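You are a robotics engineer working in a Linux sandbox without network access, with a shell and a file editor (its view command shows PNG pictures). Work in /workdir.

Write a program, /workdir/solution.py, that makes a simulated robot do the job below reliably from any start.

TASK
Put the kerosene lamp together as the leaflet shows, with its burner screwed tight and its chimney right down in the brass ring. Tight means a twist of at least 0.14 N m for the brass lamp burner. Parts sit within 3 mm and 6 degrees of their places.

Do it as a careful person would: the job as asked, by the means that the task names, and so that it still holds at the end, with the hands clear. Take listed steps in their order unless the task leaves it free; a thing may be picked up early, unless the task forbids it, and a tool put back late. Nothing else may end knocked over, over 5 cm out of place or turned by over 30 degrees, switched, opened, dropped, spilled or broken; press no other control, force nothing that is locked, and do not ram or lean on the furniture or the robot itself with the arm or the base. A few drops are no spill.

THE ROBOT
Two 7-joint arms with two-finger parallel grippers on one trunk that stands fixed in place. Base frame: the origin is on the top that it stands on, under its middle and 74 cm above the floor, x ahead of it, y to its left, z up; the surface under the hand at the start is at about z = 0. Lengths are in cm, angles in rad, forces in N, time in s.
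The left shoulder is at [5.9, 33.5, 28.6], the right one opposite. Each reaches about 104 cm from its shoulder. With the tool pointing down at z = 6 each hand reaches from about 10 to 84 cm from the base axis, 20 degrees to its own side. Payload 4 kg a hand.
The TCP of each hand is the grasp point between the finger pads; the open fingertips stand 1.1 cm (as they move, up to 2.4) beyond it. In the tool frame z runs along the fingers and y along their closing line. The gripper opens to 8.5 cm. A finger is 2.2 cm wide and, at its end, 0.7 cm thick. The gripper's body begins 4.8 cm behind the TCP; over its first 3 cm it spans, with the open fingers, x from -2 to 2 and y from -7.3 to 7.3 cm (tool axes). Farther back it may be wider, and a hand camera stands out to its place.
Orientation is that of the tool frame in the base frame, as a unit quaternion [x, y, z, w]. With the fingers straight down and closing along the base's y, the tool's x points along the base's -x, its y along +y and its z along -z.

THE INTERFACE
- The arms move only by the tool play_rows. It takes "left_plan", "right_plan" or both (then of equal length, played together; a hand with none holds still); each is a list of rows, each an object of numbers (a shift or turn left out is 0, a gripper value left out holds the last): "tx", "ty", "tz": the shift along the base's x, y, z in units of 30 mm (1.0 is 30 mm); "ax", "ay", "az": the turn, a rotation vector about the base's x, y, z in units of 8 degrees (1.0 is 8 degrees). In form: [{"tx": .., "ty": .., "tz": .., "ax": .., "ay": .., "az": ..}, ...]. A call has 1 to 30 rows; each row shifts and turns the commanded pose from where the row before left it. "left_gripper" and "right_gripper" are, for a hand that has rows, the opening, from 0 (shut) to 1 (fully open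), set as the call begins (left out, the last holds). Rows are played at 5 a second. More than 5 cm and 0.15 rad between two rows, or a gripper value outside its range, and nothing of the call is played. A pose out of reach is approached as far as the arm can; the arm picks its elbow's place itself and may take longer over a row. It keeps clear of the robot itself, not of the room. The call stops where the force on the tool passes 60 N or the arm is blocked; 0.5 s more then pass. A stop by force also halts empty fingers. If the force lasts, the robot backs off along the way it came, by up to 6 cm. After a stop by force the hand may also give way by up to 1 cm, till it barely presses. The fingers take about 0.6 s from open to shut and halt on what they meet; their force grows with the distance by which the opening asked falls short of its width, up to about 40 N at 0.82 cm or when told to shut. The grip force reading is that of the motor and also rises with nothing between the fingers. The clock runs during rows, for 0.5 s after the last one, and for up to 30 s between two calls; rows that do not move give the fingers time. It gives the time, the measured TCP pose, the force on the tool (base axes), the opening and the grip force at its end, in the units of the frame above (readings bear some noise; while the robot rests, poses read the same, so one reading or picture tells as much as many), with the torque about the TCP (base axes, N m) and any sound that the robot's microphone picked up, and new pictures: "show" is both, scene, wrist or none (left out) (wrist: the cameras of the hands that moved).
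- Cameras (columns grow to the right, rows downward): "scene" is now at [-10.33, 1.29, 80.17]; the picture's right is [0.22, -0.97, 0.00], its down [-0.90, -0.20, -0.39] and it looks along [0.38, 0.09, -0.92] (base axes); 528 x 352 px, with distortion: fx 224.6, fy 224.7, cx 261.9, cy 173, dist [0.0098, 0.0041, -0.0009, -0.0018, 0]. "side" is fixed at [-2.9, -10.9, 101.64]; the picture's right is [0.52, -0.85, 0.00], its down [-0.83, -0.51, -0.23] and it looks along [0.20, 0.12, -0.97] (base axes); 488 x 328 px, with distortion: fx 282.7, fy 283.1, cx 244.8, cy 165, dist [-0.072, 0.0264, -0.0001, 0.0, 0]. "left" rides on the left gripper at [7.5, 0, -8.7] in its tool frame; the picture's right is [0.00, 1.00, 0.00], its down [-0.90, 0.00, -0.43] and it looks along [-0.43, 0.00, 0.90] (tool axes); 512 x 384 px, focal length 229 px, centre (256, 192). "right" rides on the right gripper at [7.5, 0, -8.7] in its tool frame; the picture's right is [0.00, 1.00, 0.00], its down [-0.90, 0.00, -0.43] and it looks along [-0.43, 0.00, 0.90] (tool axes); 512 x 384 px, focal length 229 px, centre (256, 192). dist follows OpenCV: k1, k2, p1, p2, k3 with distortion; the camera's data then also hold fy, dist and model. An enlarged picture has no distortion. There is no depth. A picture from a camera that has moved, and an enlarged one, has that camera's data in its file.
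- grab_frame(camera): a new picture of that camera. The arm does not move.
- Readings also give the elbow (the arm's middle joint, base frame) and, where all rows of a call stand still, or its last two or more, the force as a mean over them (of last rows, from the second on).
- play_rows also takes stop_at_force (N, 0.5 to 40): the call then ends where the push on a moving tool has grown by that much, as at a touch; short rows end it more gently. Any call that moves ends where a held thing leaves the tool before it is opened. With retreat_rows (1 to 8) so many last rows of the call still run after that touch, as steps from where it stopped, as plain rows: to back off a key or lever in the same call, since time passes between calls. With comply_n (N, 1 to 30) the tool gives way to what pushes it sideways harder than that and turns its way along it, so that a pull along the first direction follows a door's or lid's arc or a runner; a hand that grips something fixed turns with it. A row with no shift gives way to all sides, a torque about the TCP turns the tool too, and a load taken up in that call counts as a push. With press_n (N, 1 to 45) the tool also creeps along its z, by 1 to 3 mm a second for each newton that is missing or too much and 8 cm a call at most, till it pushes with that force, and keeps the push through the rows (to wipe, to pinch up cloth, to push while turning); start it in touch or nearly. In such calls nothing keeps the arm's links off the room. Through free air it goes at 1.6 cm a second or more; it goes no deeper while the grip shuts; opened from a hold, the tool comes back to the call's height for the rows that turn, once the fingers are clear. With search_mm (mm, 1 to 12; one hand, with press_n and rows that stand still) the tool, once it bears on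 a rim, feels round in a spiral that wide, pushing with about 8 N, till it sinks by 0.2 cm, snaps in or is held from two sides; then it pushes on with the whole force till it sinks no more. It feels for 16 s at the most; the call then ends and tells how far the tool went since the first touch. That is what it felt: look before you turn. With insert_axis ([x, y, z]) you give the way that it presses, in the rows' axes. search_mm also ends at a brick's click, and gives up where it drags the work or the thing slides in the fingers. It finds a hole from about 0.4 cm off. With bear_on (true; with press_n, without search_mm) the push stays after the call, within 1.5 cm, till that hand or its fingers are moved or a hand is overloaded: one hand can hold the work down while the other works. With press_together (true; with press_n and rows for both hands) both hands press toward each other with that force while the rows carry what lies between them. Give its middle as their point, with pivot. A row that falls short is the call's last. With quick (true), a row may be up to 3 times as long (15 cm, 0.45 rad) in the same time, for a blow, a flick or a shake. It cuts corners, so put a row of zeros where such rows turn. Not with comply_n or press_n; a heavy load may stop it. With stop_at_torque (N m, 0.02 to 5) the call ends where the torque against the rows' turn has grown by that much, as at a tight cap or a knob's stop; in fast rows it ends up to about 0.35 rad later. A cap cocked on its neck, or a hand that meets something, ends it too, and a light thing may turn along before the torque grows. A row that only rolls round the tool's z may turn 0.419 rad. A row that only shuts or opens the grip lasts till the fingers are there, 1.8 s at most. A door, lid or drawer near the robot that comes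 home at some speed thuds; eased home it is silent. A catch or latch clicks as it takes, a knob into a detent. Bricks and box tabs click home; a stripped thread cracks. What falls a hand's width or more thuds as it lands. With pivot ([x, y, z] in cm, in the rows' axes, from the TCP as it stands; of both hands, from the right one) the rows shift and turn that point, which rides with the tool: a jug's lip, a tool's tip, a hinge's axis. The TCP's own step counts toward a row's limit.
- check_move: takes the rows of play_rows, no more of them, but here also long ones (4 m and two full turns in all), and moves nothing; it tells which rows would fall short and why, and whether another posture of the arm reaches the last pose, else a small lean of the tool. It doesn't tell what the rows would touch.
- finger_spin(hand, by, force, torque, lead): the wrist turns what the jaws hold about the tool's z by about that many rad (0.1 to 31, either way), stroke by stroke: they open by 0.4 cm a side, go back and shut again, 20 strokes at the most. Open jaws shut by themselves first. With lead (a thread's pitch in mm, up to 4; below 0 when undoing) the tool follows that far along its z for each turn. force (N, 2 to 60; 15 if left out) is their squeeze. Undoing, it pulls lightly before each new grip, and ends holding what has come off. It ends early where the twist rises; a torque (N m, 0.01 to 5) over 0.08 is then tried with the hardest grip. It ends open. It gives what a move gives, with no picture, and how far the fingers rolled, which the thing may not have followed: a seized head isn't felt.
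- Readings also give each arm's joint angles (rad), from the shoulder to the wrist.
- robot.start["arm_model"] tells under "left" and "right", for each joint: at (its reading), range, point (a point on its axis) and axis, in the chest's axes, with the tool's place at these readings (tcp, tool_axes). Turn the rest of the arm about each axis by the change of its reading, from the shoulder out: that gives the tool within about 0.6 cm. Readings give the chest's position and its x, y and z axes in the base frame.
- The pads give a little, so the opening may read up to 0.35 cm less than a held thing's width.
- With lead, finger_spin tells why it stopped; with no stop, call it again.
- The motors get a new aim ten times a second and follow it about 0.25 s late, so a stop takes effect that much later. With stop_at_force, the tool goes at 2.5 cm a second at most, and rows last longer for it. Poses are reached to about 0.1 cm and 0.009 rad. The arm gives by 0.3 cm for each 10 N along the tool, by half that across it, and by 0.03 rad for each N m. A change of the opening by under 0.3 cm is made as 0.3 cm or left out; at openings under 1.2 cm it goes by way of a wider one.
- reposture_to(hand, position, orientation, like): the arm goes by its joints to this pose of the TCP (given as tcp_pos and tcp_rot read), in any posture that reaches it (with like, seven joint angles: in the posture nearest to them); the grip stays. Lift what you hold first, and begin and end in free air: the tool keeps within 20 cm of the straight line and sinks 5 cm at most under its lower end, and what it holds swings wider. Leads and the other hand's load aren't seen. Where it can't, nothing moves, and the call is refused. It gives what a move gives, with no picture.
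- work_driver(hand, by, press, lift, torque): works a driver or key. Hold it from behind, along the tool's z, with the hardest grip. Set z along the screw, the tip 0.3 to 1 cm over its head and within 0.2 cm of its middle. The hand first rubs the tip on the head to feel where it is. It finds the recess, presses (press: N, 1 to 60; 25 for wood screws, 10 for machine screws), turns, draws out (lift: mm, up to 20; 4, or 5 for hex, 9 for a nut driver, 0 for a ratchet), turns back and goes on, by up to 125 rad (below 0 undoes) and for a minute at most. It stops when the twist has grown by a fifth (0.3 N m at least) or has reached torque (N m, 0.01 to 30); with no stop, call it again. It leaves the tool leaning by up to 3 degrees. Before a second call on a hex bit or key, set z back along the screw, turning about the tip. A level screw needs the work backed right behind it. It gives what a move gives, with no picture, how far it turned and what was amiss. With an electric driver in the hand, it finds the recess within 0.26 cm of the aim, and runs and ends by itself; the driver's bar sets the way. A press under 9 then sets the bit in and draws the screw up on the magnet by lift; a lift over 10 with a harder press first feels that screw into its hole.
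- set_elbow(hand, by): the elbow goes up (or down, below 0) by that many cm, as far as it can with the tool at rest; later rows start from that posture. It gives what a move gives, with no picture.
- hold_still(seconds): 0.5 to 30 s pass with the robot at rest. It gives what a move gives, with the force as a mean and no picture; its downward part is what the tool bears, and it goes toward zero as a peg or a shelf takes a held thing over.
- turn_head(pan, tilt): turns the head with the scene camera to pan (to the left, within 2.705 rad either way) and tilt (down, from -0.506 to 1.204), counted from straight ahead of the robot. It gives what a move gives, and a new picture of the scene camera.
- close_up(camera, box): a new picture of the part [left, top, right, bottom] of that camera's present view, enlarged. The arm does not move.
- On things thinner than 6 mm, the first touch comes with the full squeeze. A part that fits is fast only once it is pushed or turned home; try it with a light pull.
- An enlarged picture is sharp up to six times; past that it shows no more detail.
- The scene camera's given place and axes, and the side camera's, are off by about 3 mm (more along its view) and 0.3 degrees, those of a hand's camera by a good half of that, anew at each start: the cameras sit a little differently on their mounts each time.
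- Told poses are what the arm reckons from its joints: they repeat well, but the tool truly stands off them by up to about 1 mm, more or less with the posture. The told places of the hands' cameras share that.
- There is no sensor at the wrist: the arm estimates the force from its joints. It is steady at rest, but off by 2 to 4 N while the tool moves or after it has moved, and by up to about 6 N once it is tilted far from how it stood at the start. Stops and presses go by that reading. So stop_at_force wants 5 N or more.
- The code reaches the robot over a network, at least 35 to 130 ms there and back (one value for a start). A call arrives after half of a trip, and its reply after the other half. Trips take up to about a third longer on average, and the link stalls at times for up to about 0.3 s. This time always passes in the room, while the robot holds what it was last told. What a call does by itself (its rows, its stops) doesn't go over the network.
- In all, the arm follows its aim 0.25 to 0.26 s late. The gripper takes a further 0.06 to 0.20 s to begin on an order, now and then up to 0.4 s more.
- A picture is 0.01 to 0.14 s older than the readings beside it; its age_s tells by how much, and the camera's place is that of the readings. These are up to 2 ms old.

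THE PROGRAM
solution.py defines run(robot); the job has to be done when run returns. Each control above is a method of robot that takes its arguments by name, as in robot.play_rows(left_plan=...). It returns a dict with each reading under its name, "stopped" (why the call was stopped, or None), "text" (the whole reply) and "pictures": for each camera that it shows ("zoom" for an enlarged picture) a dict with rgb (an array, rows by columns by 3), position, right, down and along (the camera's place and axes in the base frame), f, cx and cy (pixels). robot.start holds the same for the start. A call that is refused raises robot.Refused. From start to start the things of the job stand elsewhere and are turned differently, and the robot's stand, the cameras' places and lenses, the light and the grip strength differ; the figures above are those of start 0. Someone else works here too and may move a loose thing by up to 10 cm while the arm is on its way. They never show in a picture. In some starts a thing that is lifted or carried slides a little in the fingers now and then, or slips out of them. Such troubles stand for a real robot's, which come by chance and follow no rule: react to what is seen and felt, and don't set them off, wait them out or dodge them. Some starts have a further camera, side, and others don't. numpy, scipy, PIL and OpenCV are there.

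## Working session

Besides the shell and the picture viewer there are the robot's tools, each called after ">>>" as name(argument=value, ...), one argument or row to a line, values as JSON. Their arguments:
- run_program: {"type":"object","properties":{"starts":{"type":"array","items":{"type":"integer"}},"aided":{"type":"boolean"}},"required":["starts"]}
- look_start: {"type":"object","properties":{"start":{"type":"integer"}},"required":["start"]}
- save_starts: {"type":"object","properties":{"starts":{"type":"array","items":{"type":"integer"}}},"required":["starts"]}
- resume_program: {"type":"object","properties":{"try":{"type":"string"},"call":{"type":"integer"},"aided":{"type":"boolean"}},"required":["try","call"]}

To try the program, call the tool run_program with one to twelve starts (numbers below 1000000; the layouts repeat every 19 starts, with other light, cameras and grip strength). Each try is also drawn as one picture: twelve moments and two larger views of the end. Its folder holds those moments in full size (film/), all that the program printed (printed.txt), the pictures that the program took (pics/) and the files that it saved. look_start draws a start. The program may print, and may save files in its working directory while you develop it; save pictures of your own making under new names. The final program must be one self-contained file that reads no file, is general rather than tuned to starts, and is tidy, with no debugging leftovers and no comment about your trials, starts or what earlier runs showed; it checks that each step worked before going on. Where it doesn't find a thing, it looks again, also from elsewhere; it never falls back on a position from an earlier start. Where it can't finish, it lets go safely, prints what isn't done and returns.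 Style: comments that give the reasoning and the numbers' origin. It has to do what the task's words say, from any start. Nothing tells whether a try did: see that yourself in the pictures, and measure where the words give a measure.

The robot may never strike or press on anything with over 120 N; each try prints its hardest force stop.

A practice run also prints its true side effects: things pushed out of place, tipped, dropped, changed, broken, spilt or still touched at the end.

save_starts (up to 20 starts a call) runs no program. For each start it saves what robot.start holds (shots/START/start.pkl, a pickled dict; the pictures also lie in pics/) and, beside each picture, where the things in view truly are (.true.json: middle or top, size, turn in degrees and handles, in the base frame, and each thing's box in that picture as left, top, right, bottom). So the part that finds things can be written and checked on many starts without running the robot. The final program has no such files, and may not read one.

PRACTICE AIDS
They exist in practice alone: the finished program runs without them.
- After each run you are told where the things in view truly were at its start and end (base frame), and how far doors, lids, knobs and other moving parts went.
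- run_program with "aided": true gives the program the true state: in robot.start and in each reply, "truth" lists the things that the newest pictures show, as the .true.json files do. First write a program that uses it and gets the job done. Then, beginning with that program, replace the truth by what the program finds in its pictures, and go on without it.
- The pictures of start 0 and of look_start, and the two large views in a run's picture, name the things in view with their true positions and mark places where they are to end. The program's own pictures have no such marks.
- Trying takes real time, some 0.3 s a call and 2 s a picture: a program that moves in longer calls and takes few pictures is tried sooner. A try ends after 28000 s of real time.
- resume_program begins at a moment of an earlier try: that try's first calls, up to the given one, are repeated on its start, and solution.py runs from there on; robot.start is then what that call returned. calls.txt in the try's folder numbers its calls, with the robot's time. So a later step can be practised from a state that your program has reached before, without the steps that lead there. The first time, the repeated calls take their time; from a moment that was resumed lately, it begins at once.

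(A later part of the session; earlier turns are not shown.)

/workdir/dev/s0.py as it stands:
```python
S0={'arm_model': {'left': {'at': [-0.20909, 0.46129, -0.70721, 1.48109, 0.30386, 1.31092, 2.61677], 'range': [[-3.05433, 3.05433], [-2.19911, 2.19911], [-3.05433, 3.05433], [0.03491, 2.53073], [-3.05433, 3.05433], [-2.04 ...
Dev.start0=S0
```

View /workdir/tmp/a.png

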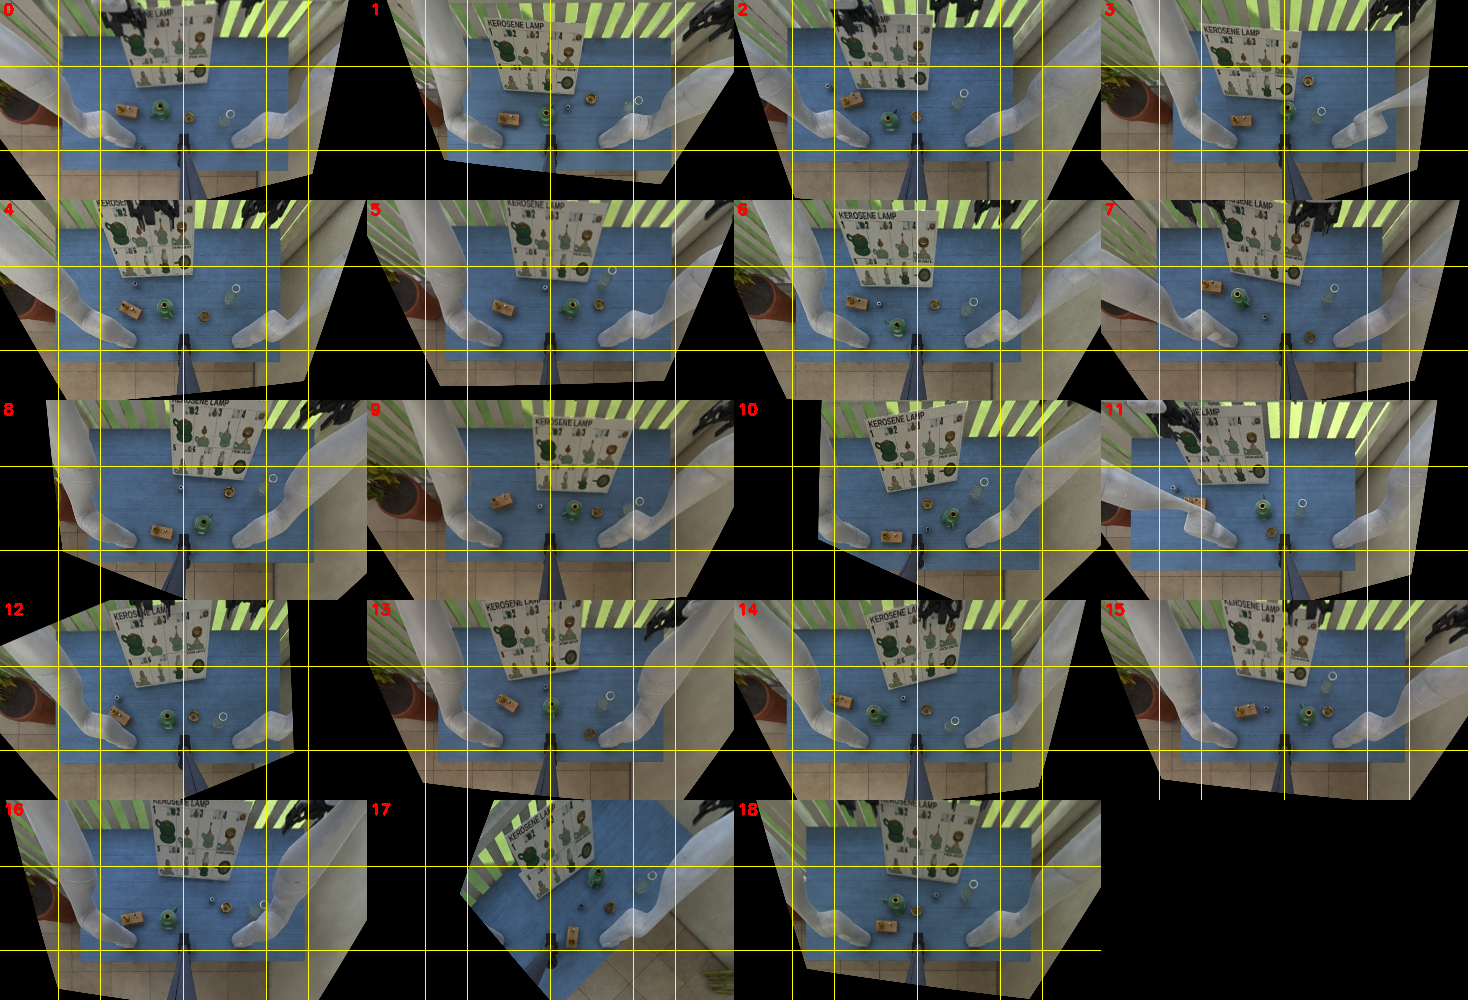

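```bash
cd /workdir; cat > dev/p1_model.py <<'E'
"""Put the kerosene lamp together: burner, wick, ring, dome and chimney, in the leaflet's order.

Lengths are in cm, angles in rad, forces in N, and places in the robot's base frame.
"""
from dataclasses import dataclass

import cv2
import numpy as np
from scipy import ndimage
from scipy.spatial.transform import Rotation

UP = np.array([0.0, 0.0, 1.0])
HANDS = ("left", "right")


class Trouble(Exception):
    """A step did not work; the message says what was seen or felt."""


def unit(v):
    return v / np.maximum(np.linalg.norm(v, axis=-1, keepdims=True), 1e-9)


def turn(axis, angle):
    """Rotation matrices about one axis, for one angle or an array of them."""
    angle = np.asarray(angle, float)
    vectors = angle.reshape(-1, 1) * np.asarray(axis, float)
    return Rotation.from_rotvec(vectors).as_matrix().reshape(angle.shape + (3, 3))


def turn_between(a, b):
    """The rotation vector that takes orientation a to b."""
    return Rotation.from_matrix(b @ a.T).as_rotvec()


def righting(axis):
    """The shortest rotation that makes this axis upright."""
    normal = np.cross(axis, UP)
    return turn(unit(normal), np.arctan2(np.linalg.norm(normal), axis[2]))


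def tool_axes(yaw, lean=0.0):
    """Fingers down, the camera looking along the heading yaw, the fingers leant that way.

    The lean is about the closing line, so the pads stay upright and hold a round part squarely.
    """
    return turn(UP, yaw) @ turn([0, -1, 0], lean) @ np.diag([-1.0, 1.0, -1.0])


def fingertip(gap):
    """How far the fingertips stand beyond the TCP: 1.1 cm open, 2.4 cm shut, on a 5.7 cm link."""
    return np.sqrt(5.715 ** 2 - (gap / 2 - 0.6) ** 2) - 3.283


# ---------------------------------------------------------------- the parts

@dataclass(eq=False)
class Part:
    """A turned part. Its sizes are measured in enlarged side views and with the jaws."""
    name: str
    height: float
    radius: float            # at its widest
    rest: float = 0.0        # height of its foot where it stands at first
    seat: float = 0.0        # height of its foot on the lamp
    width: float = 0.0       # across the band where it is gripped
    tips: float = 0.0        # height of the fingertips over its foot
    opening: float = 0.0     # of the jaws on their way down
    max_lean: float = 0.0    # of the tool, when it sets the part on the lamp


BASE = Part("base", 8.2, 4.8)
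BURNER = Part("burner", 4.1, 1.9, rest=2.3, seat=8.15, width=3.8, tips=0.9, opening=6.0, max_lean=0.55)
WICK = Part("wick", 7.6, 0.7, rest=0.6, seat=5.8, width=1.38, tips=5.9, opening=3.6, max_lean=0.55)
RING = Part("ring", 1.9, 2.9, seat=9.4, width=5.75, tips=0.35, opening=8.0, max_lean=0.45)
DOME = Part("dome", 3.2, 1.6, seat=9.7, width=3.15, tips=1.5, opening=5.4, max_lean=0.18)
CHIMNEY = Part("chimney", 14.0, 3.45, seat=9.7, width=3.85, tips=11.9, opening=6.6, max_lean=0.45)
ORDER = (BURNER, WICK, RING, DOME, CHIMNEY)

BURNER_HOME = 7.5            # the burner's foot when its knurl bears on the neck
KNURL_TOP = 1.9              # over the burner's foot
STEP_WIDTH = 2.4             # the plain step above the knurl
CARRY = 15.5                 # clears the tallest loose thing, wherever someone may put it
LEAFLET = (21.0, 9.65, 26.5)  # half width, half depth and height of the leaning board


def grip_pose(part, foot, axes):
    """The TCP that puts the fingertips on the part's grip band."""
    along = axes[..., 2]
    # A leaning pad dips by a corner, up to half its 2.2 cm width times the sine of the lean.
    dip = 0.8 * np.abs(axes[..., 2, 0])
    return foot + UP * (part.tips + dip)[..., None] - along * fingertip(part.width)


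# ---------------------------------------------------------------- the arms

class Arm:
    """Shoulder, elbow and wrist as ball, hinge and ball; true to 2 mm, enough to plan with."""

    def __init__(self, start, hand):
        model = start["arm_model"][hand]
        points, axes = np.array(model["point"]), unit(np.array(model["axis"]))
        tcp = np.array(model["tcp"])
        for i in range(6, -1, -1):  # undo each joint's reading: the arm then points straight up
            back = turn(axes[i], -model["at"][i])
            points[i + 1:] = (points[i + 1:] - points[i]) @ back.T + points[i]
            axes[i + 1:] = axes[i + 1:] @ back.T
            tcp = back @ (tcp - points[i]) + points[i]
        self.sign = np.sign(axes[range(7), [2, 1, 2, 1, 2, 1, 2]])
        self.shoulder = np.append(points[0, :2], points[1, 2]) + start["chest position"]
        self.links = np.diff([points[1, 2], points[3, 2], points[5, 2], tcp[2]])
        self.limits = np.array(model["range"])
        self.side = np.sign(self.shoulder[1])

    def forward(self, joints):
        """Elbow, wrist, TCP and tool axes for joint angles."""
        angles = joints * self.sign
        axes, place, places = np.eye(3), self.shoulder, []
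        for i in range(7):
            axes = axes @ turn([0, i % 2, 1 - i % 2], angles[..., i])
            if i % 2:
                place = place + axes[..., 2] * self.links[i // 2]
                places.append(place)
        return (*places, axes @ np.diag([-1.0, -1.0, 1.0]))

    def posture(self, tcp, axes):
        """Joint angles with the elbow on top, and their least room to a limit (below 0: no reach)."""
        upper, fore, hand = self.links
        reach = tcp - hand * axes[..., 2] - self.shoulder
        span = np.linalg.norm(reach, axis=-1)
        elbow = np.arccos(np.clip((span ** 2 - upper ** 2 - fore ** 2) / (2 * upper * fore), -1, 1))
        swing = np.arctan2(reach[..., 1], reach[..., 0])
        lift = np.arccos(reach[..., 2] / span) - np.arctan2(fore * np.sin(elbow), upper + fore * np.cos(elbow))
        forearm = turn(UP, swing) @ turn([0, 1, 0], lift + elbow)
        rest = np.swapaxes(forearm, -1, -2) @ axes @ np.diag([-1.0, -1.0, 1.0])
        twist = np.arctan2(rest[..., 1, 2], rest[..., 0, 2])
        bend = np.arccos(np.clip(rest[..., 2, 2], -1, 1))
        roll = np.arctan2(rest[..., 2, 1], -rest[..., 2, 0])
        joints = np.stack([swing, lift, 0 * lift, elbow, twist, bend, roll], -1) * self.sign
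        room = np.minimum(joints - self.limits[:, 0], self.limits[:, 1] - joints)
        # Keep off a stretched elbow and a straight or folded-over wrist, where small moves need
        # wide swings, and leave the roll some reserve, as the arm shares it with its elbow.
        room[..., 6] -= 0.3
        return joints, np.min([room.min(-1), elbow - 0.4, bend - 0.15, 1.5 - np.abs(twist)], axis=0)

    def spheres(self, joints, gap):
        """Centres and radii of spheres that cover fingers, gripper, camera, wrist and forearm."""
        elbow, wrist, tcp, axes = self.forward(joints)
        tip, y = fingertip(gap), gap / 2
        pairs = [(0, y + 0.5, tip - 0.9, 1.15), (0, y + 0.8, tip - 2.4, 1.3), (0, y + 1.3, tip - 4.3, 1.6),
                 (0, min(y + 2.4, 5.3), -4.3, 2.1), (0, 5.1, -6.8, 2.5), (0, 2.0, -7.3, 2.9),
                 (0, 2.6, -10.5, 3.6), (7.7, 1.0, -10.0, 2.9)]
        local = np.array([(x, s * y, z, r) for x, y, z, r in pairs for s in (-1, 1)]
                         + [(5.0, 0, -13.0, 3.0)] + [(0, 0, z, 5.0) for z in (-14.5, -19, -23.5, -28)])
        on_hand = tcp[..., None, :] + local[:, :3] @ np.swapaxes(axes, -1, -2)
        on_arm = wrist[..., None, :] + np.linspace(0, 1, 6)[:, None] * (elbow - wrist)[..., None, :]
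        return np.concatenate([on_hand, on_arm], -2), np.append(local[:, 3], [6.0] * 6)


# ---------------------------------------------------------------- room to move

def to_cylinder(points, place, radius, top):
    beside = np.linalg.norm(points[..., :2] - place[:2], axis=-1) - radius
    above = points[..., 2] - top
    return np.hypot(np.maximum(beside, 0), np.maximum(above, 0)) + np.minimum(np.maximum(beside, above), 0)


def to_rod(points, a, b, radius):
    a, line = np.asarray(a, float), np.subtract(b, a)
    share = np.clip((points - a) @ line / (line @ line), 0, 1)
    return np.linalg.norm(points - a - share[..., None] * line, axis=-1) - radius


def to_leaflet(points, leaflet):
    """Distance to the wedge under the board; leaflet is its middle and the heading it leans to."""
    half, depth, height = LEAFLET
    back, across, z = np.moveaxis((points - [leaflet[0], leaflet[1], 0]) @ turn(UP, leaflet[2]), -1, 0)
    face = (2 * depth * z - height * (back + depth)) / np.hypot(2 * depth, height)
    beyond = np.max([face, z - height, back - depth, -back - depth], axis=0)
    beside = np.abs(across) - half
    return np.hypot(np.maximum(beyond, 0), np.maximum(beside, 0)) + np.minimum(np.maximum(beyond, beside), 0)


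class World:
    """What is known of the table and the things on it."""

    def __init__(self, arms):
        self.arms = arms
        self.table = None        # outline of the top
        self.leaflet = None
        self.foot = {}           # part -> the middle of its foot
        self.fitted = []         # the parts that are on the lamp

    def lamp_top(self):
        """Height of the highest thing on the lamp's axis."""
        return max([BASE.height] + [self.seat(p) + p.height for p in self.fitted])

    def seat(self, part):
        return BURNER_HOME if part is BURNER and WICK in self.fitted else part.seat

    def over_table(self, place):
        """How far a place lies inside the table's edge."""
        return cv2.pointPolygonTest(self.table, (float(place[0]), float(place[1])), True)

    def distance(self, points, skip=()):
        """Distance from points to the nearest thing, leaving out the parts in skip."""
        # The head's stand: a foot with a bracket, and a pole that leans back to the head.
        near = [to_cylinder(points, np.array([-1.0, 0.0]), 6.5, 10.0),
                to_rod(points, (-3, 0, 8), (-12, 0, 72), 3.5), to_rod(points, (-14, 0, 80), (-12, 0, 80), 10.0)]
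        near += [to_cylinder(points, arm.shoulder, 5.8, arm.shoulder[2] + 6) for arm in self.arms.values()]
        if self.leaflet is not None:
            near.append(to_leaflet(points, self.leaflet))
        for part, foot in self.foot.items():
            if part not in skip and part not in self.fitted:
                near.append(to_cylinder(points, foot, part.radius, foot[2] + part.height))
        if BASE in self.foot and BASE not in skip:
            # The handle reaches 8.2 cm from the axis, and may point any way.
            near.append(to_cylinder(points, self.foot[BASE], 8.2, 6.6))
            near += [to_cylinder(points, self.foot[BASE], p.radius, self.seat(p) + p.height) for p in self.fitted]
        return np.min(near, axis=0)

    def clearance(self, hand, joints, gap, skip=()):
        centres, radii = self.arms[hand].spheres(joints, gap)
        return (self.distance(centres, skip) - radii).min(-1)

    def rate(self, hand, tcp, axes, gap, skip=()):
        """A cost for tool poses: low with room all round and at the joints, infinite if barred."""
        joints, room = self.arms[hand].posture(tcp, axes)
        free = self.clearance(hand, joints, gap, skip)
        cost = np.clip(1 - room / 0.3, 0, 1) ** 2 + 3 * np.clip(1 - free / 4.0, 0, 2) ** 2
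        return np.where((room > 0.03) & (free > 0.2), cost, np.inf)
E
python3 - <<'E'
import pickle,sys,json,time
sys.path.insert(0,'/workdir/dev')
from p1_model import *
np.set_printoptions(precision=2,suppress=True,linewidth=200)
import glob
def truths(i):
    seen={}
    for f in sorted(glob.glob(f'/workdir/shots/{i}/pics/*.true.json')):
        for o in json.load(open(f))['things']: seen.setdefault(o['name'].split()[-1],o)
    return seen
s=pickle.load(open('/workdir/shots/5/start.pkl','rb'))
a=Arm(s,'left');print(a.shoulder,a.links,a.sign);print(a.forward(np.array([2.344, -0.641, 1.213, 2.48, 0.735, 0.545, 3.077])))
q,_=a.posture(np.array([35,0,5.]),tool_axes(1,.4));print(q,a.forward(q)[2:],tool_axes(1,.4))
yaws=np.radians(np.arange(-180,180,10.));leans=np.radians(np.arange(-35,36,5.))
AX=tool_axes(yaws[None,:]+0*leans[:,None],leans[:,None]+0*yaws)
for i in range(19):
    s=pickle.load(open(f'/workdir/shots/{i}/start.pkl','rb'));T=truths(i)
    W=World({h:Arm(s,h) for h in HANDS})
    for p in (BASE,)+ORDER:
        c=np.array(T[p.name]['centre']);c[2]=p.rest
        if p is BASE: y=np.radians(T['base']['yaw']);c[:2]+=1.7*np.array([np.cos(y),np.sin(y)])
        W.foot[p]=c
    l=T['leaflet'];W.leaflet=(l['centre'][0],l['centre'][1],np.radians(l['yaw']+90))
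    out=[]
    for p in ORDER:
        best=[]
        for h in HANDS:
            g=grip_pose(p,W.foot[p],AX)
            pick=np.max([W.rate(h,g+UP*dz,AX,p.opening,(p,)) for dz in(0,(CARRY-p.rest)/2,CARRY-p.rest)],0)
            L=W.foot[BASE];g=grip_pose(p,L+UP*p.seat,AX)
            pl=np.max([W.rate(h,g+UP*dz,AX,p.width+1,(p,BASE)) for dz in(0,CARRY-p.seat)],0)
            c=pick.min(1)+pl.min(1)+(leans/0.3)**2+np.where(abs(leans)>p.max_lean,np.inf,0);k=c.argmin()
            c2=pick.min(1)+(leans/0.3)**2
            best.append((c[k],h[0],int(np.degrees(leans[k]).round()),c2.min()))
        b=min(best);out.append('%s %s%+3d %.1f (%.1f)'%(p.name[:4],b[1],b[2],b[0],min(x[3] for x in best)))
        W.fitted.append(p)
    print(i,' | '.join(out))
E
```

```text
[ 6.01 33.02 28.58] [42.08 31.44 30.95] [-1.  1.  1.  1.  1.  1.  1.]
(array([23.58, 51.03, 62.3 ]), array([22.38, 23.9 , 46.47]), array([22.21,  9.11, 19.28]), array([[-0.  ,  1.  , -0.01],
       [ 0.88, -0.  , -0.48],
       [-0.48, -0.01, -0.88]]))
[1.09 0.78 0.   1.71 0.44 0.91 0.73] (array([35., -0.,  5.]), array([[-0.5 , -0.84,  0.21],
       [-0.78,  0.54,  0.33],
       [-0.39, -0.  , -0.92]])) [[-0.5  -0.84  0.21]
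 [-0.78  0.54  0.33]
 [-0.39  0.   -0.92]]
0 burn r-10 0.5 (0.5) | wick r +0 0.1 (0.1) | ring l +5 0.1 (0.0) | dome r +5 1.9 (1.9) | chim l +0 0.0 (0.0)
1 burn r +5 0.3 (0.3) | wick r +0 0.0 (0.0) | ring l +0 0.0 (0.0) | dome l +0 0.0 (0.0) | chim r +5 0.4 (0.4)
2 burn l+15 1.1 (0.9) | wick l+10 0.5 (0.4) | ring r +0 0.1 (0.1) | dome l +5 0.5 (0.0) | chim l +0 0.0 (0.0)
3 burn r +5 0.6 (0.6) | wick r +0 0.0 (0.0) | ring l +5 0.1 (0.1) | dome l +5 1.5 (1.5) | chim l +0 0.0 (0.0)
4 burn r -5 0.1 (0.1) | wick r +0 0.0 (0.0) | ring l +0 0.1 (0.0) | dome r -5 0.2 (0.2) | chim l -5 0.1 (0.1)
5 burn r -5 0.1 (0.0) | wick r +0 0.1 (0.0) | ring l +0 0.2 (0.2) | dome l +0 0.0 (0.0) | chim r +0 0.0 (0.0)
6 burn r-10 0.8 (0.7) | wick r -5 0.2 (0.2) | ring r +5 0.1 (0.0) | dome r +0 0.0 (0.0) | chim l -5 0.1 (0.1)
7 burn l +5 0.2 (0.0) | wick l +5 0.1 (0.0) | ring l +5 0.2 (0.0) | dome r +0 0.0 (0.0) | chim l +0 0.0 (0.0)
8 burn r +5 0.3 (0.0) | wick r +5 0.1 (0.0) | ring l +0 0.0 (0.0) | dome l +0 0.0 (0.0) | chim r +0 0.0 (0.0)
9 burn r +5 0.2 (0.1) | wick r +5 0.1 (0.0) | ring l +0 0.1 (0.1) | dome l +5 0.1 (0.0) | chim r +5 0.4 (0.4)
10 burn r+10 1.2 (0.4) | wick r+10 0.6 (0.0) | ring l +0 0.0 (0.0) | dome l -5 0.2 (0.2) | chim r +5 0.1 (0.1)
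11 burn l +5 0.1 (0.1) | wick l +5 0.1 (0.1) | ring r -5 0.7 (0.7) | dome l +0 0.1 (0.0) | chim l +0 0.0 (0.0)
12 burn l+15 1.2 (1.2) | wick r+15 0.9 (0.9) | ring l +5 0.1 (0.0) | dome l +5 0.3 (0.3) | chim l +0 0.0 (0.0)
13 burn r +0 0.0 (0.0) | wick r +0 0.0 (0.0) | ring l+10 0.7 (0.7) | dome l +5 0.1 (0.1) | chim l -5 0.2 (0.2)
14 burn l+10 0.9 (0.2) | wick l+10 0.8 (0.4) | ring r +5 0.1 (0.0) | dome r +0 0.0 (0.0) | chim l +0 0.1 (0.0)
15 burn r +5 0.2 (0.0) | wick r +5 0.1 (0.0) | ring l +0 0.6 (0.6) | dome l +5 0.1 (0.0) | chim r +0 0.0 (0.0)
16 burn r +5 1.3 (1.3) | wick r +5 0.1 (0.1) | ring l +5 0.1 (0.0) | dome l +5 0.1 (0.0) | chim r+10 0.8 (0.8)
17 burn l +5 0.6 (0.3) | wick l -5 0.2 (0.0) | ring l -5 0.1 (0.1) | dome l -5 0.1 (0.0) | chim r +0 0.0 (0.0)
18 burn r +5 0.4 (0.4) | wick r +0 0.0 (0.0) | ring l+10 0.5 (0.5) | dome l +0 0.0 (0.0) | chim r +5 0.1 (0.1)
```

```bash
cd /workdir; ls; ls dev tmp runs; cat dev/p1_model.py
```

```text
dev
pics
runs
shots
solution.py
start0
tmp
dev:
base.py
e1.py
e2.py
e3.py
e4.py
e5.py
mk.sh
p1_model.py
s0.py
t.py

runs:
002_start0
003_start5
004_start18
005_start18
006_start18
007_start18
008_start18
009_start18
010_start18

tmp:
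a.png
b.png
mont.py
top.py
"""Put the kerosene lamp together: burner, wick, ring, dome and chimney, in the leaflet's order.

Lengths are in cm, angles in rad, forces in N, and places in the robot's base frame.
"""
from dataclasses import dataclass

import cv2
import numpy as np
from scipy import ndimage
from scipy.spatial.transform import Rotation

UP = np.array([0.0, 0.0, 1.0])
HANDS = ("left", "right")


class Trouble(Exception):
    """A step did not work; the message says what was seen or felt."""


def unit(v):
    return v / np.maximum(np.linalg.norm(v, axis=-1, keepdims=True), 1e-9)


def turn(axis, angle):
    """Rotation matrices about one axis, for one angle or an array of them."""
    angle = np.asarray(angle, float)
    vectors = angle.reshape(-1, 1) * np.asarray(axis, float)
    return Rotation.from_rotvec(vectors).as_matrix().reshape(angle.shape + (3, 3))


def turn_between(a, b):
    """The rotation vector that takes orientation a to b."""
    return Rotation.from_matrix(b @ a.T).as_rotvec()


def righting(axis):
    """The shortest rotation that makes this axis upright."""
    normal = np.cross(axis, UP)
    return turn(unit(normal), np.arctan2(np.linalg.norm(normal), axis[2]))


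def tool_axes(yaw, lean=0.0):
    """Fingers down, the camera looking along the heading yaw, the fingers leant that way.

    The lean is about the closing line, so the pads stay upright and hold a round part squarely.
    """
    return turn(UP, yaw) @ turn([0, -1, 0], lean) @ np.diag([-1.0, 1.0, -1.0])


def fingertip(gap):
    """How far the fingertips stand beyond the TCP: 1.1 cm open, 2.4 cm shut, on a 5.7 cm link."""
    return np.sqrt(5.715 ** 2 - (gap / 2 - 0.6) ** 2) - 3.283


# ---------------------------------------------------------------- the parts

@dataclass(eq=False)
class Part:
    """A turned part. Its sizes are measured in enlarged side views and with the jaws."""
    name: str
    height: float
    radius: float            # at its widest
    rest: float = 0.0        # height of its foot where it stands at first
    seat: float = 0.0        # height of its foot on the lamp
    width: float = 0.0       # across the band where it is gripped
    tips: float = 0.0        # height of the fingertips over its foot
    opening: float = 0.0     # of the jaws on their way down
    max_lean: float = 0.0    # of the tool, when it sets the part on the lamp


BASE = Part("base", 8.2, 4.8)
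BURNER = Part("burner", 4.1, 1.9, rest=2.3, seat=8.15, width=3.8, tips=0.9, opening=6.0, max_lean=0.55)
WICK = Part("wick", 7.6, 0.7, rest=0.6, seat=5.8, width=1.38, tips=5.9, opening=3.6, max_lean=0.55)
RING = Part("ring", 1.9, 2.9, seat=9.4, width=5.75, tips=0.35, opening=8.0, max_lean=0.45)
DOME = Part("dome", 3.2, 1.6, seat=9.7, width=3.15, tips=1.5, opening=5.4, max_lean=0.18)
CHIMNEY = Part("chimney", 14.0, 3.45, seat=9.7, width=3.85, tips=11.9, opening=6.6, max_lean=0.45)
ORDER = (BURNER, WICK, RING, DOME, CHIMNEY)

BURNER_HOME = 7.5            # the burner's foot when its knurl bears on the neck
KNURL_TOP = 1.9              # over the burner's foot
STEP_WIDTH = 2.4             # the plain step above the knurl
CARRY = 15.5                 # clears the tallest loose thing, wherever someone may put it
LEAFLET = (21.0, 9.65, 26.5)  # half width, half depth and height of the leaning board


def grip_pose(part, foot, axes):
    """The TCP that puts the fingertips on the part's grip band."""
    along = axes[..., 2]
    # A leaning pad dips by a corner, up to half its 2.2 cm width times the sine of the lean.
    dip = 0.8 * np.abs(axes[..., 2, 0])
    return foot + UP * (part.tips + dip)[..., None] - along * fingertip(part.width)


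# ---------------------------------------------------------------- the arms

class Arm:
    """Shoulder, elbow and wrist as ball, hinge and ball; true to 2 mm, enough to plan with."""

    def __init__(self, start, hand):
        model = start["arm_model"][hand]
        points, axes = np.array(model["point"]), unit(np.array(model["axis"]))
        tcp = np.array(model["tcp"])
        for i in range(6, -1, -1):  # undo each joint's reading: the arm then points straight up
            back = turn(axes[i], -model["at"][i])
            points[i + 1:] = (points[i + 1:] - points[i]) @ back.T + points[i]
            axes[i + 1:] = axes[i + 1:] @ back.T
            tcp = back @ (tcp - points[i]) + points[i]
        self.sign = np.sign(axes[range(7), [2, 1, 2, 1, 2, 1, 2]])
        self.shoulder = np.append(points[0, :2], points[1, 2]) + start["chest position"]
        self.links = np.diff([points[1, 2], points[3, 2], points[5, 2], tcp[2]])
        self.limits = np.array(model["range"])
        self.side = np.sign(self.shoulder[1])

    def forward(self, joints):
        """Elbow, wrist, TCP and tool axes for joint angles."""
        angles = joints * self.sign
        axes, place, places = np.eye(3), self.shoulder, []
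        for i in range(7):
            axes = axes @ turn([0, i % 2, 1 - i % 2], angles[..., i])
            if i % 2:
                place = place + axes[..., 2] * self.links[i // 2]
                places.append(place)
        return (*places, axes @ np.diag([-1.0, -1.0, 1.0]))

    def posture(self, tcp, axes):
        """Joint angles with the elbow on top, and their least room to a limit (below 0: no reach)."""
        upper, fore, hand = self.links
        reach = tcp - hand * axes[..., 2] - self.shoulder
        span = np.linalg.norm(reach, axis=-1)
        elbow = np.arccos(np.clip((span ** 2 - upper ** 2 - fore ** 2) / (2 * upper * fore), -1, 1))
        swing = np.arctan2(reach[..., 1], reach[..., 0])
        lift = np.arccos(reach[..., 2] / span) - np.arctan2(fore * np.sin(elbow), upper + fore * np.cos(elbow))
        forearm = turn(UP, swing) @ turn([0, 1, 0], lift + elbow)
        rest = np.swapaxes(forearm, -1, -2) @ axes @ np.diag([-1.0, -1.0, 1.0])
        twist = np.arctan2(rest[..., 1, 2], rest[..., 0, 2])
        bend = np.arccos(np.clip(rest[..., 2, 2], -1, 1))
        roll = np.arctan2(rest[..., 2, 1], -rest[..., 2, 0])
        joints = np.stack([swing, lift, 0 * lift, elbow, twist, bend, roll], -1) * self.sign
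        room = np.minimum(joints - self.limits[:, 0], self.limits[:, 1] - joints)
        # Keep off a stretched elbow and a straight or folded-over wrist, where small moves need
        # wide swings, and leave the roll some reserve, as the arm shares it with its elbow.
        room[..., 6] -= 0.3
        return joints, np.min([room.min(-1), elbow - 0.4, bend - 0.15, 1.5 - np.abs(twist)], axis=0)

    def spheres(self, joints, gap):
        """Centres and radii of spheres that cover fingers, gripper, camera, wrist and forearm."""
        elbow, wrist, tcp, axes = self.forward(joints)
        tip, y = fingertip(gap), gap / 2
        pairs = [(0, y + 0.5, tip - 0.9, 1.15), (0, y + 0.8, tip - 2.4, 1.3), (0, y + 1.3, tip - 4.3, 1.6),
                 (0, min(y + 2.4, 5.3), -4.3, 2.1), (0, 5.1, -6.8, 2.5), (0, 2.0, -7.3, 2.9),
                 (0, 2.6, -10.5, 3.6), (7.7, 1.0, -10.0, 2.9)]
        local = np.array([(x, s * y, z, r) for x, y, z, r in pairs for s in (-1, 1)]
                         + [(5.0, 0, -13.0, 3.0)] + [(0, 0, z, 5.0) for z in (-14.5, -19, -23.5, -28)])
        on_hand = tcp[..., None, :] + local[:, :3] @ np.swapaxes(axes, -1, -2)
        on_arm = wrist[..., None, :] + np.linspace(0, 1, 6)[:, None] * (elbow - wrist)[..., None, :]
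        return np.concatenate([on_hand, on_arm], -2), np.append(local[:, 3], [6.0] * 6)


# ---------------------------------------------------------------- room to move

def to_cylinder(points, place, radius, top):
    beside = np.linalg.norm(points[..., :2] - place[:2], axis=-1) - radius
    above = points[..., 2] - top
    return np.hypot(np.maximum(beside, 0), np.maximum(above, 0)) + np.minimum(np.maximum(beside, above), 0)


def to_rod(points, a, b, radius):
    a, line = np.asarray(a, float), np.subtract(b, a)
    share = np.clip((points - a) @ line / (line @ line), 0, 1)
    return np.linalg.norm(points - a - share[..., None] * line, axis=-1) - radius


def to_leaflet(points, leaflet):
    """Distance to the wedge under the board; leaflet is its middle and the heading it leans to."""
    half, depth, height = LEAFLET
    back, across, z = np.moveaxis((points - [leaflet[0], leaflet[1], 0]) @ turn(UP, leaflet[2]), -1, 0)
    face = (2 * depth * z - height * (back + depth)) / np.hypot(2 * depth, height)
    beyond = np.max([face, z - height, back - depth, -back - depth], axis=0)
    beside = np.abs(across) - half
    return np.hypot(np.maximum(beyond, 0), np.maximum(beside, 0)) + np.minimum(np.maximum(beyond, beside), 0)


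class World:
    """What is known of the table and the things on it."""

    def __init__(self, arms):
        self.arms = arms
        self.table = None        # outline of the top
        self.leaflet = None
        self.foot = {}           # part -> the middle of its foot
        self.fitted = []         # the parts that are on the lamp

    def lamp_top(self):
        """Height of the highest thing on the lamp's axis."""
        return max([BASE.height] + [self.seat(p) + p.height for p in self.fitted])

    def seat(self, part):
        return BURNER_HOME if part is BURNER and WICK in self.fitted else part.seat

    def over_table(self, place):
        """How far a place lies inside the table's edge."""
        return cv2.pointPolygonTest(self.table, (float(place[0]), float(place[1])), True)

    def distance(self, points, skip=()):
        """Distance from points to the nearest thing, leaving out the parts in skip."""
        # The head's stand: a foot with a bracket, and a pole that leans back to the head.
        near = [to_cylinder(points, np.array([-1.0, 0.0]), 6.5, 10.0),
                to_rod(points, (-3, 0, 8), (-12, 0, 72), 3.5), to_rod(points, (-14, 0, 80), (-12, 0, 80), 10.0)]
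        near += [to_cylinder(points, arm.shoulder, 5.8, arm.shoulder[2] + 6) for arm in self.arms.values()]
        if self.leaflet is not None:
            near.append(to_leaflet(points, self.leaflet))
        for part, foot in self.foot.items():
            if part not in skip and part not in self.fitted:
                near.append(to_cylinder(points, foot, part.radius, foot[2] + part.height))
        if BASE in self.foot and BASE not in skip:
            # The handle reaches 8.2 cm from the axis, and may point any way.
            near.append(to_cylinder(points, self.foot[BASE], 8.2, 6.6))
            near += [to_cylinder(points, self.foot[BASE], p.radius, self.seat(p) + p.height) for p in self.fitted]
        return np.min(near, axis=0)

    def clearance(self, hand, joints, gap, skip=()):
        centres, radii = self.arms[hand].spheres(joints, gap)
        return (self.distance(centres, skip) - radii).min(-1)

    def rate(self, hand, tcp, axes, gap, skip=()):
        """A cost for tool poses: low with room all round and at the joints, infinite if barred."""
        joints, room = self.arms[hand].posture(tcp, axes)
        free = self.clearance(hand, joints, gap, skip)
        cost = np.clip(1 - room / 0.3, 0, 1) ** 2 + 3 * np.clip(1 - free / 4.0, 0, 2) ** 2
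        return np.where((room > 0.03) & (free > 0.2), cost, np.inf)
```

```bash
cd /workdir; cat dev/base.py; cat dev/mk.sh; cat tmp/top.py; cat tmp/mont.py
```

```text
import numpy as np, cv2, math
from scipy.spatial.transform import Rotation as Rot
np.set_printoptions(precision=3,suppress=True,linewidth=200)
def unit(v): v=np.asarray(v,float); return v/np.linalg.norm(v)
def rv(v): return Rot.from_rotvec(v).as_matrix()
def tool_R(yaw,tilt=0.0,roll=0.0):
    """yaw: heading that the camera looks to; tilt: fingers point forward along the heading"""
    return rv([0,0,yaw])@rv([0,-tilt,0])@np.diag([-1.,1,-1])@rv([0,0,roll])
class Arm:
    def __init__(s,start,hand):
        m=start['arm_model'][hand]
        C=np.array(start['chest axes']).T; c=np.array(start['chest position'])
        s.at=np.array(m['at']); s.rng=np.array(m['range'])
        s.P=np.array(m['point'])@C.T+c; s.A=np.array([unit(a) for a in m['axis']])@C.T
        s.tcp=C@np.array(m['tcp'])+c; s.R=Rot.from_matrix(C@np.array(m['tool_axes']).T).as_matrix()
    def fk(s,q):
        R=np.eye(3);t=np.zeros(3);P=[];A=[]
        for i in range(7):
            p=R@s.P[i]+t;a=R@s.A[i];P.append(p);A.append(a)
            Q=rv(a*(q[i]-s.at[i]));R=Q@R;t=Q@(t-p)+p
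        return R@s.tcp+t,R@s.R,np.array(P),np.array(A)
class Dev:
    def __init__(s,robot):
        s.r=robot; s.last=dict(robot.start)
    def upd(s,r):
        s.last.update({k:v for k,v in r.items() if k!='pictures'}); return r
    def pose(s,h): return np.array(s.last[h+'_tcp_pos']),Rot.from_quat(s.last[h+'_tcp_rot']).as_matrix()
    def rows(s,d,w,step=4.0,astep=0.13,n=None):
        n=n or max(1,int(np.ceil(max(np.linalg.norm(d)/step,np.linalg.norm(w)/astep))))
        d=np.array(d)/n/3;w=np.array(w)/n/np.radians(8)
        return [dict(tx=d[0],ty=d[1],tz=d[2],ax=w[0],ay=w[1],az=w[2]) for _ in range(n)]
    def show(s,h,tag=''):
        L=s.last;p,R=s.pose(h)
        print(tag,h,'t',L['clock'],'p',p,'z',R[:,2],'x',R[:,0],'F',L[h+'_force'],'T',L[h+'_torque'],'gap',L[h+'_finger_gap'],L[h+'_grasp_force'],'q',L[h+'_joint angles'],'stop',L['stopped'])
    def play(s,h,rows,grip=None,**kw):
        for i in range(0,len(rows),30):
            a={h+'_plan':[{k:float(v) for k,v in x.items()} for x in rows[i:i+30]]}
            if grip is not None:a[h+'_gripper']=grip
            r=s.upd(s.r.play_rows(**a,**kw))
            if r['stopped']:break
        return r
    def move(s,h,p=None,R=None,step=4.0,astep=0.13,grip=None,tag='',**kw):
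        p0,R0=s.pose(h)
        d=np.zeros(3) if p is None else np.array(p)-p0
        w=np.zeros(3) if R is None else Rot.from_matrix(R@R0.T).as_rotvec()
        r=s.play(h,s.rows(d,w,step,astep),grip,**kw); s.show(h,tag); return r
    def by(s,h,d,**kw): return s.move(h,s.pose(h)[0]+d,**kw)
    def grip(s,h,g,n=4):
        r=s.play(h,[{'tx':0}]*n,g); s.show(h,'grip'); return r
    def repo(s,h,p,R,like=None):
        kw={} if like is None else {'like':[float(x) for x in like]}
        try:
            r=s.upd(s.r.reposture_to(hand=h,position=[float(x) for x in p],orientation=Rot.from_matrix(R).as_quat().tolist(),**kw)); s.show(h,'repo'); return r
        except s.r.Refused as e: print('refused',e)
    def zoom(s,cam,P,half):
        c=s.r.grab_frame(camera=cam)['pictures'][cam]
        return s.zoom_c(cam,c,P,half)
    def zoom_c(s,cam,c,P,half):
        v=np.array(P)-c['position'];z=v@c['along'];u=c['cx']+c['f']*(v@c['right'])/z;w=c['cy']+c['f']*(v@c['down'])/z
        H,W=c['rgb'].shape[:2]; hh=c['f']*half/z; hw=hh*W/H
        box=[max(0,u-hw),max(0,w-hh),min(W,u+hw),min(H,w+hh)]
        try: return s.r.close_up(camera=cam,box=[int(round(b)) for b in box])['pictures']['zoom']
        except s.r.Refused as e: print('refused',e,box)
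def truth(r):
    return {t['name']:t for t in r.get('truth',[])}
def ik_seed(arm,p,R,flip=1):
    t0,R0,P0,A0=arm.fk(np.zeros(7))
    sg=np.array([A0[0,2],A0[1,1],A0[2,2],A0[3,1],A0[4,2],A0[5,1],A0[6,2]]).round()
    S=np.array([P0[0,0],P0[0,1],P0[1,2]]);Lu=P0[3,2]-P0[1,2];Lf=P0[5,2]-P0[3,2];Lt=t0[2]-P0[5,2]
    W=np.array(p)-Lt*R[:,2]-S;D=np.linalg.norm(W)
    c4=(D*D-Lu*Lu-Lf*Lf)/(2*Lu*Lf)
    if abs(c4)>1:return None
    t4=np.arccos(c4);t1=np.arctan2(W[1],W[0])
    t2=np.arccos(W[2]/D)-np.arctan2(Lf*np.sin(t4),Lu+Lf*c4)
    M=(rv([0,0,t1])@rv([0,t2+t4,0])).T@R@R0.T
    t6=np.arccos(np.clip(M[2,2],-1,1));t5=np.arctan2(M[1,2],M[0,2]);t7=np.arctan2(M[2,1],-M[2,0])
    if abs(t5)>np.pi/2+0.6 or flip<0: t5+=np.pi;t7+=np.pi;t6=-t6
    q=np.array([t1,t2,0,t4,t5,t6,t7])*sg
    q=(q+np.pi)%(2*np.pi)-np.pi
    if (q<arm.rng[:,0]+.03).any() or (q>arm.rng[:,1]-.03).any():return None
    return q
def go(d,h,p,R):
    a=Arm(d.r.start if 'arm_model' in d.r.start else d.start0,h);q=ik_seed(a,p,R)
    print('go',h,np.array(p),'like',q)
    if q is None: return None
    return d.repo(h,p,R,q)
def brief(r):
    t=' | '.join(l for l in r['text'].split('\n') if not any(k in l for k in('_tcp','_force:','_torque:','_gap','angles','_elbow','chest','head pan','clock','_mean','joints allow')))
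    if t: print('   >>',t)
def tr(robot,names=('base','burner'),cam='left'):
    r=robot.grab_frame(camera=cam)
    print('   truth',[(t['name'][-6:],t['centre'],t['yaw'],t['tilt']) for t in r.get('truth',[]) if any(n in t['name'] for n in names)])
def short(d,h,tag=''):
    L=d.last;p,R=d.pose(h)
    print(tag,'t',L['clock'],p,'yaw %.1f'%np.degrees(np.arctan2(-R[1,0],-R[0,0])),'F',L[h+'_force'],'T',L[h+'_torque'],'gap',L[h+'_finger_gap'],'q7',L[h+'_joint angles'][6],'stop',L['stopped'])
#!/bin/bash
cat /workdir/dev/base.py "$@" > /workdir/solution.py
import pickle,numpy as np,cv2,sys
sys.path.insert(0,'tmp');from mont import mont
def proj(c,P):
    v=P-c['position'];z=v@c['along'];x=v@c['right']/z;y=v@c['down']/z
    if 'dist' in c:
        k1,k2,p1,p2,k3=c['dist'];r=x*x+y*y;g=1+k1*r+k2*r*r
        x,y=x*g+2*p1*x*y+p2*(r+2*x*x),y*g+p1*(r+2*y*y)+2*p2*x*y
    return c['cx']+c['f']*x,c['cy']+c.get('fy',c['f'])*y
ims=[]
for i in range(19):
    s=pickle.load(open(f'shots/{i}/start.pkl','rb'));c=s['pictures']['scene']
    X,Y=np.meshgrid(np.arange(90,-30,-.6),np.arange(110,-110,-.6),indexing='ij')
    u,v=proj(c,np.dstack([X,Y,0*X]))
    im=cv2.remap(c['rgb'][:,:,::-1].copy(),u.astype('f4'),v.astype('f4'),1)
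    for y in(-75,-50,0,50,75): cv2.line(im,(int((110-y)/.6),0),(int((110-y)/.6),199),(0,255,255),1)
    for x in(0,50): cv2.line(im,(0,int((90-x)/.6)),(366,int((90-x)/.6)),(0,255,255),1)
    cv2.putText(im,str(i),(3,14),0,.5,(0,0,255),2);ims.append(im)
mont(ims,4,'tmp/a.png')
import sys,cv2,numpy as np
def mont(ims,cols,out,scale=1):
    ims=[cv2.resize(i,None,fx=scale,fy=scale,interpolation=cv2.INTER_CUBIC if scale>1 else cv2.INTER_AREA) if scale!=1 else i for i in ims]
    h=max(i.shape[0] for i in ims);w=max(i.shape[1] for i in ims)
    rows=(len(ims)+cols-1)//cols
    M=np.zeros((rows*h,cols*w,3),np.uint8)
    for k,i in enumerate(ims):
        r,c=divmod(k,cols);M[r*h:r*h+i.shape[0],c*w:c*w+i.shape[1]]=i
    cv2.imwrite(out,M)
if __name__=='__main__':
    out=sys.argv[1];cols=int(sys.argv[2]);scale=float(sys.argv[3])
    ims=[]
    for f in sys.argv[4:]:
        i=cv2.imread(f); cv2.putText(i,f[-28:],(3,12),0,0.4,(0,255,255),1); ims.append(i)
    mont(ims,cols,out,scale)
```

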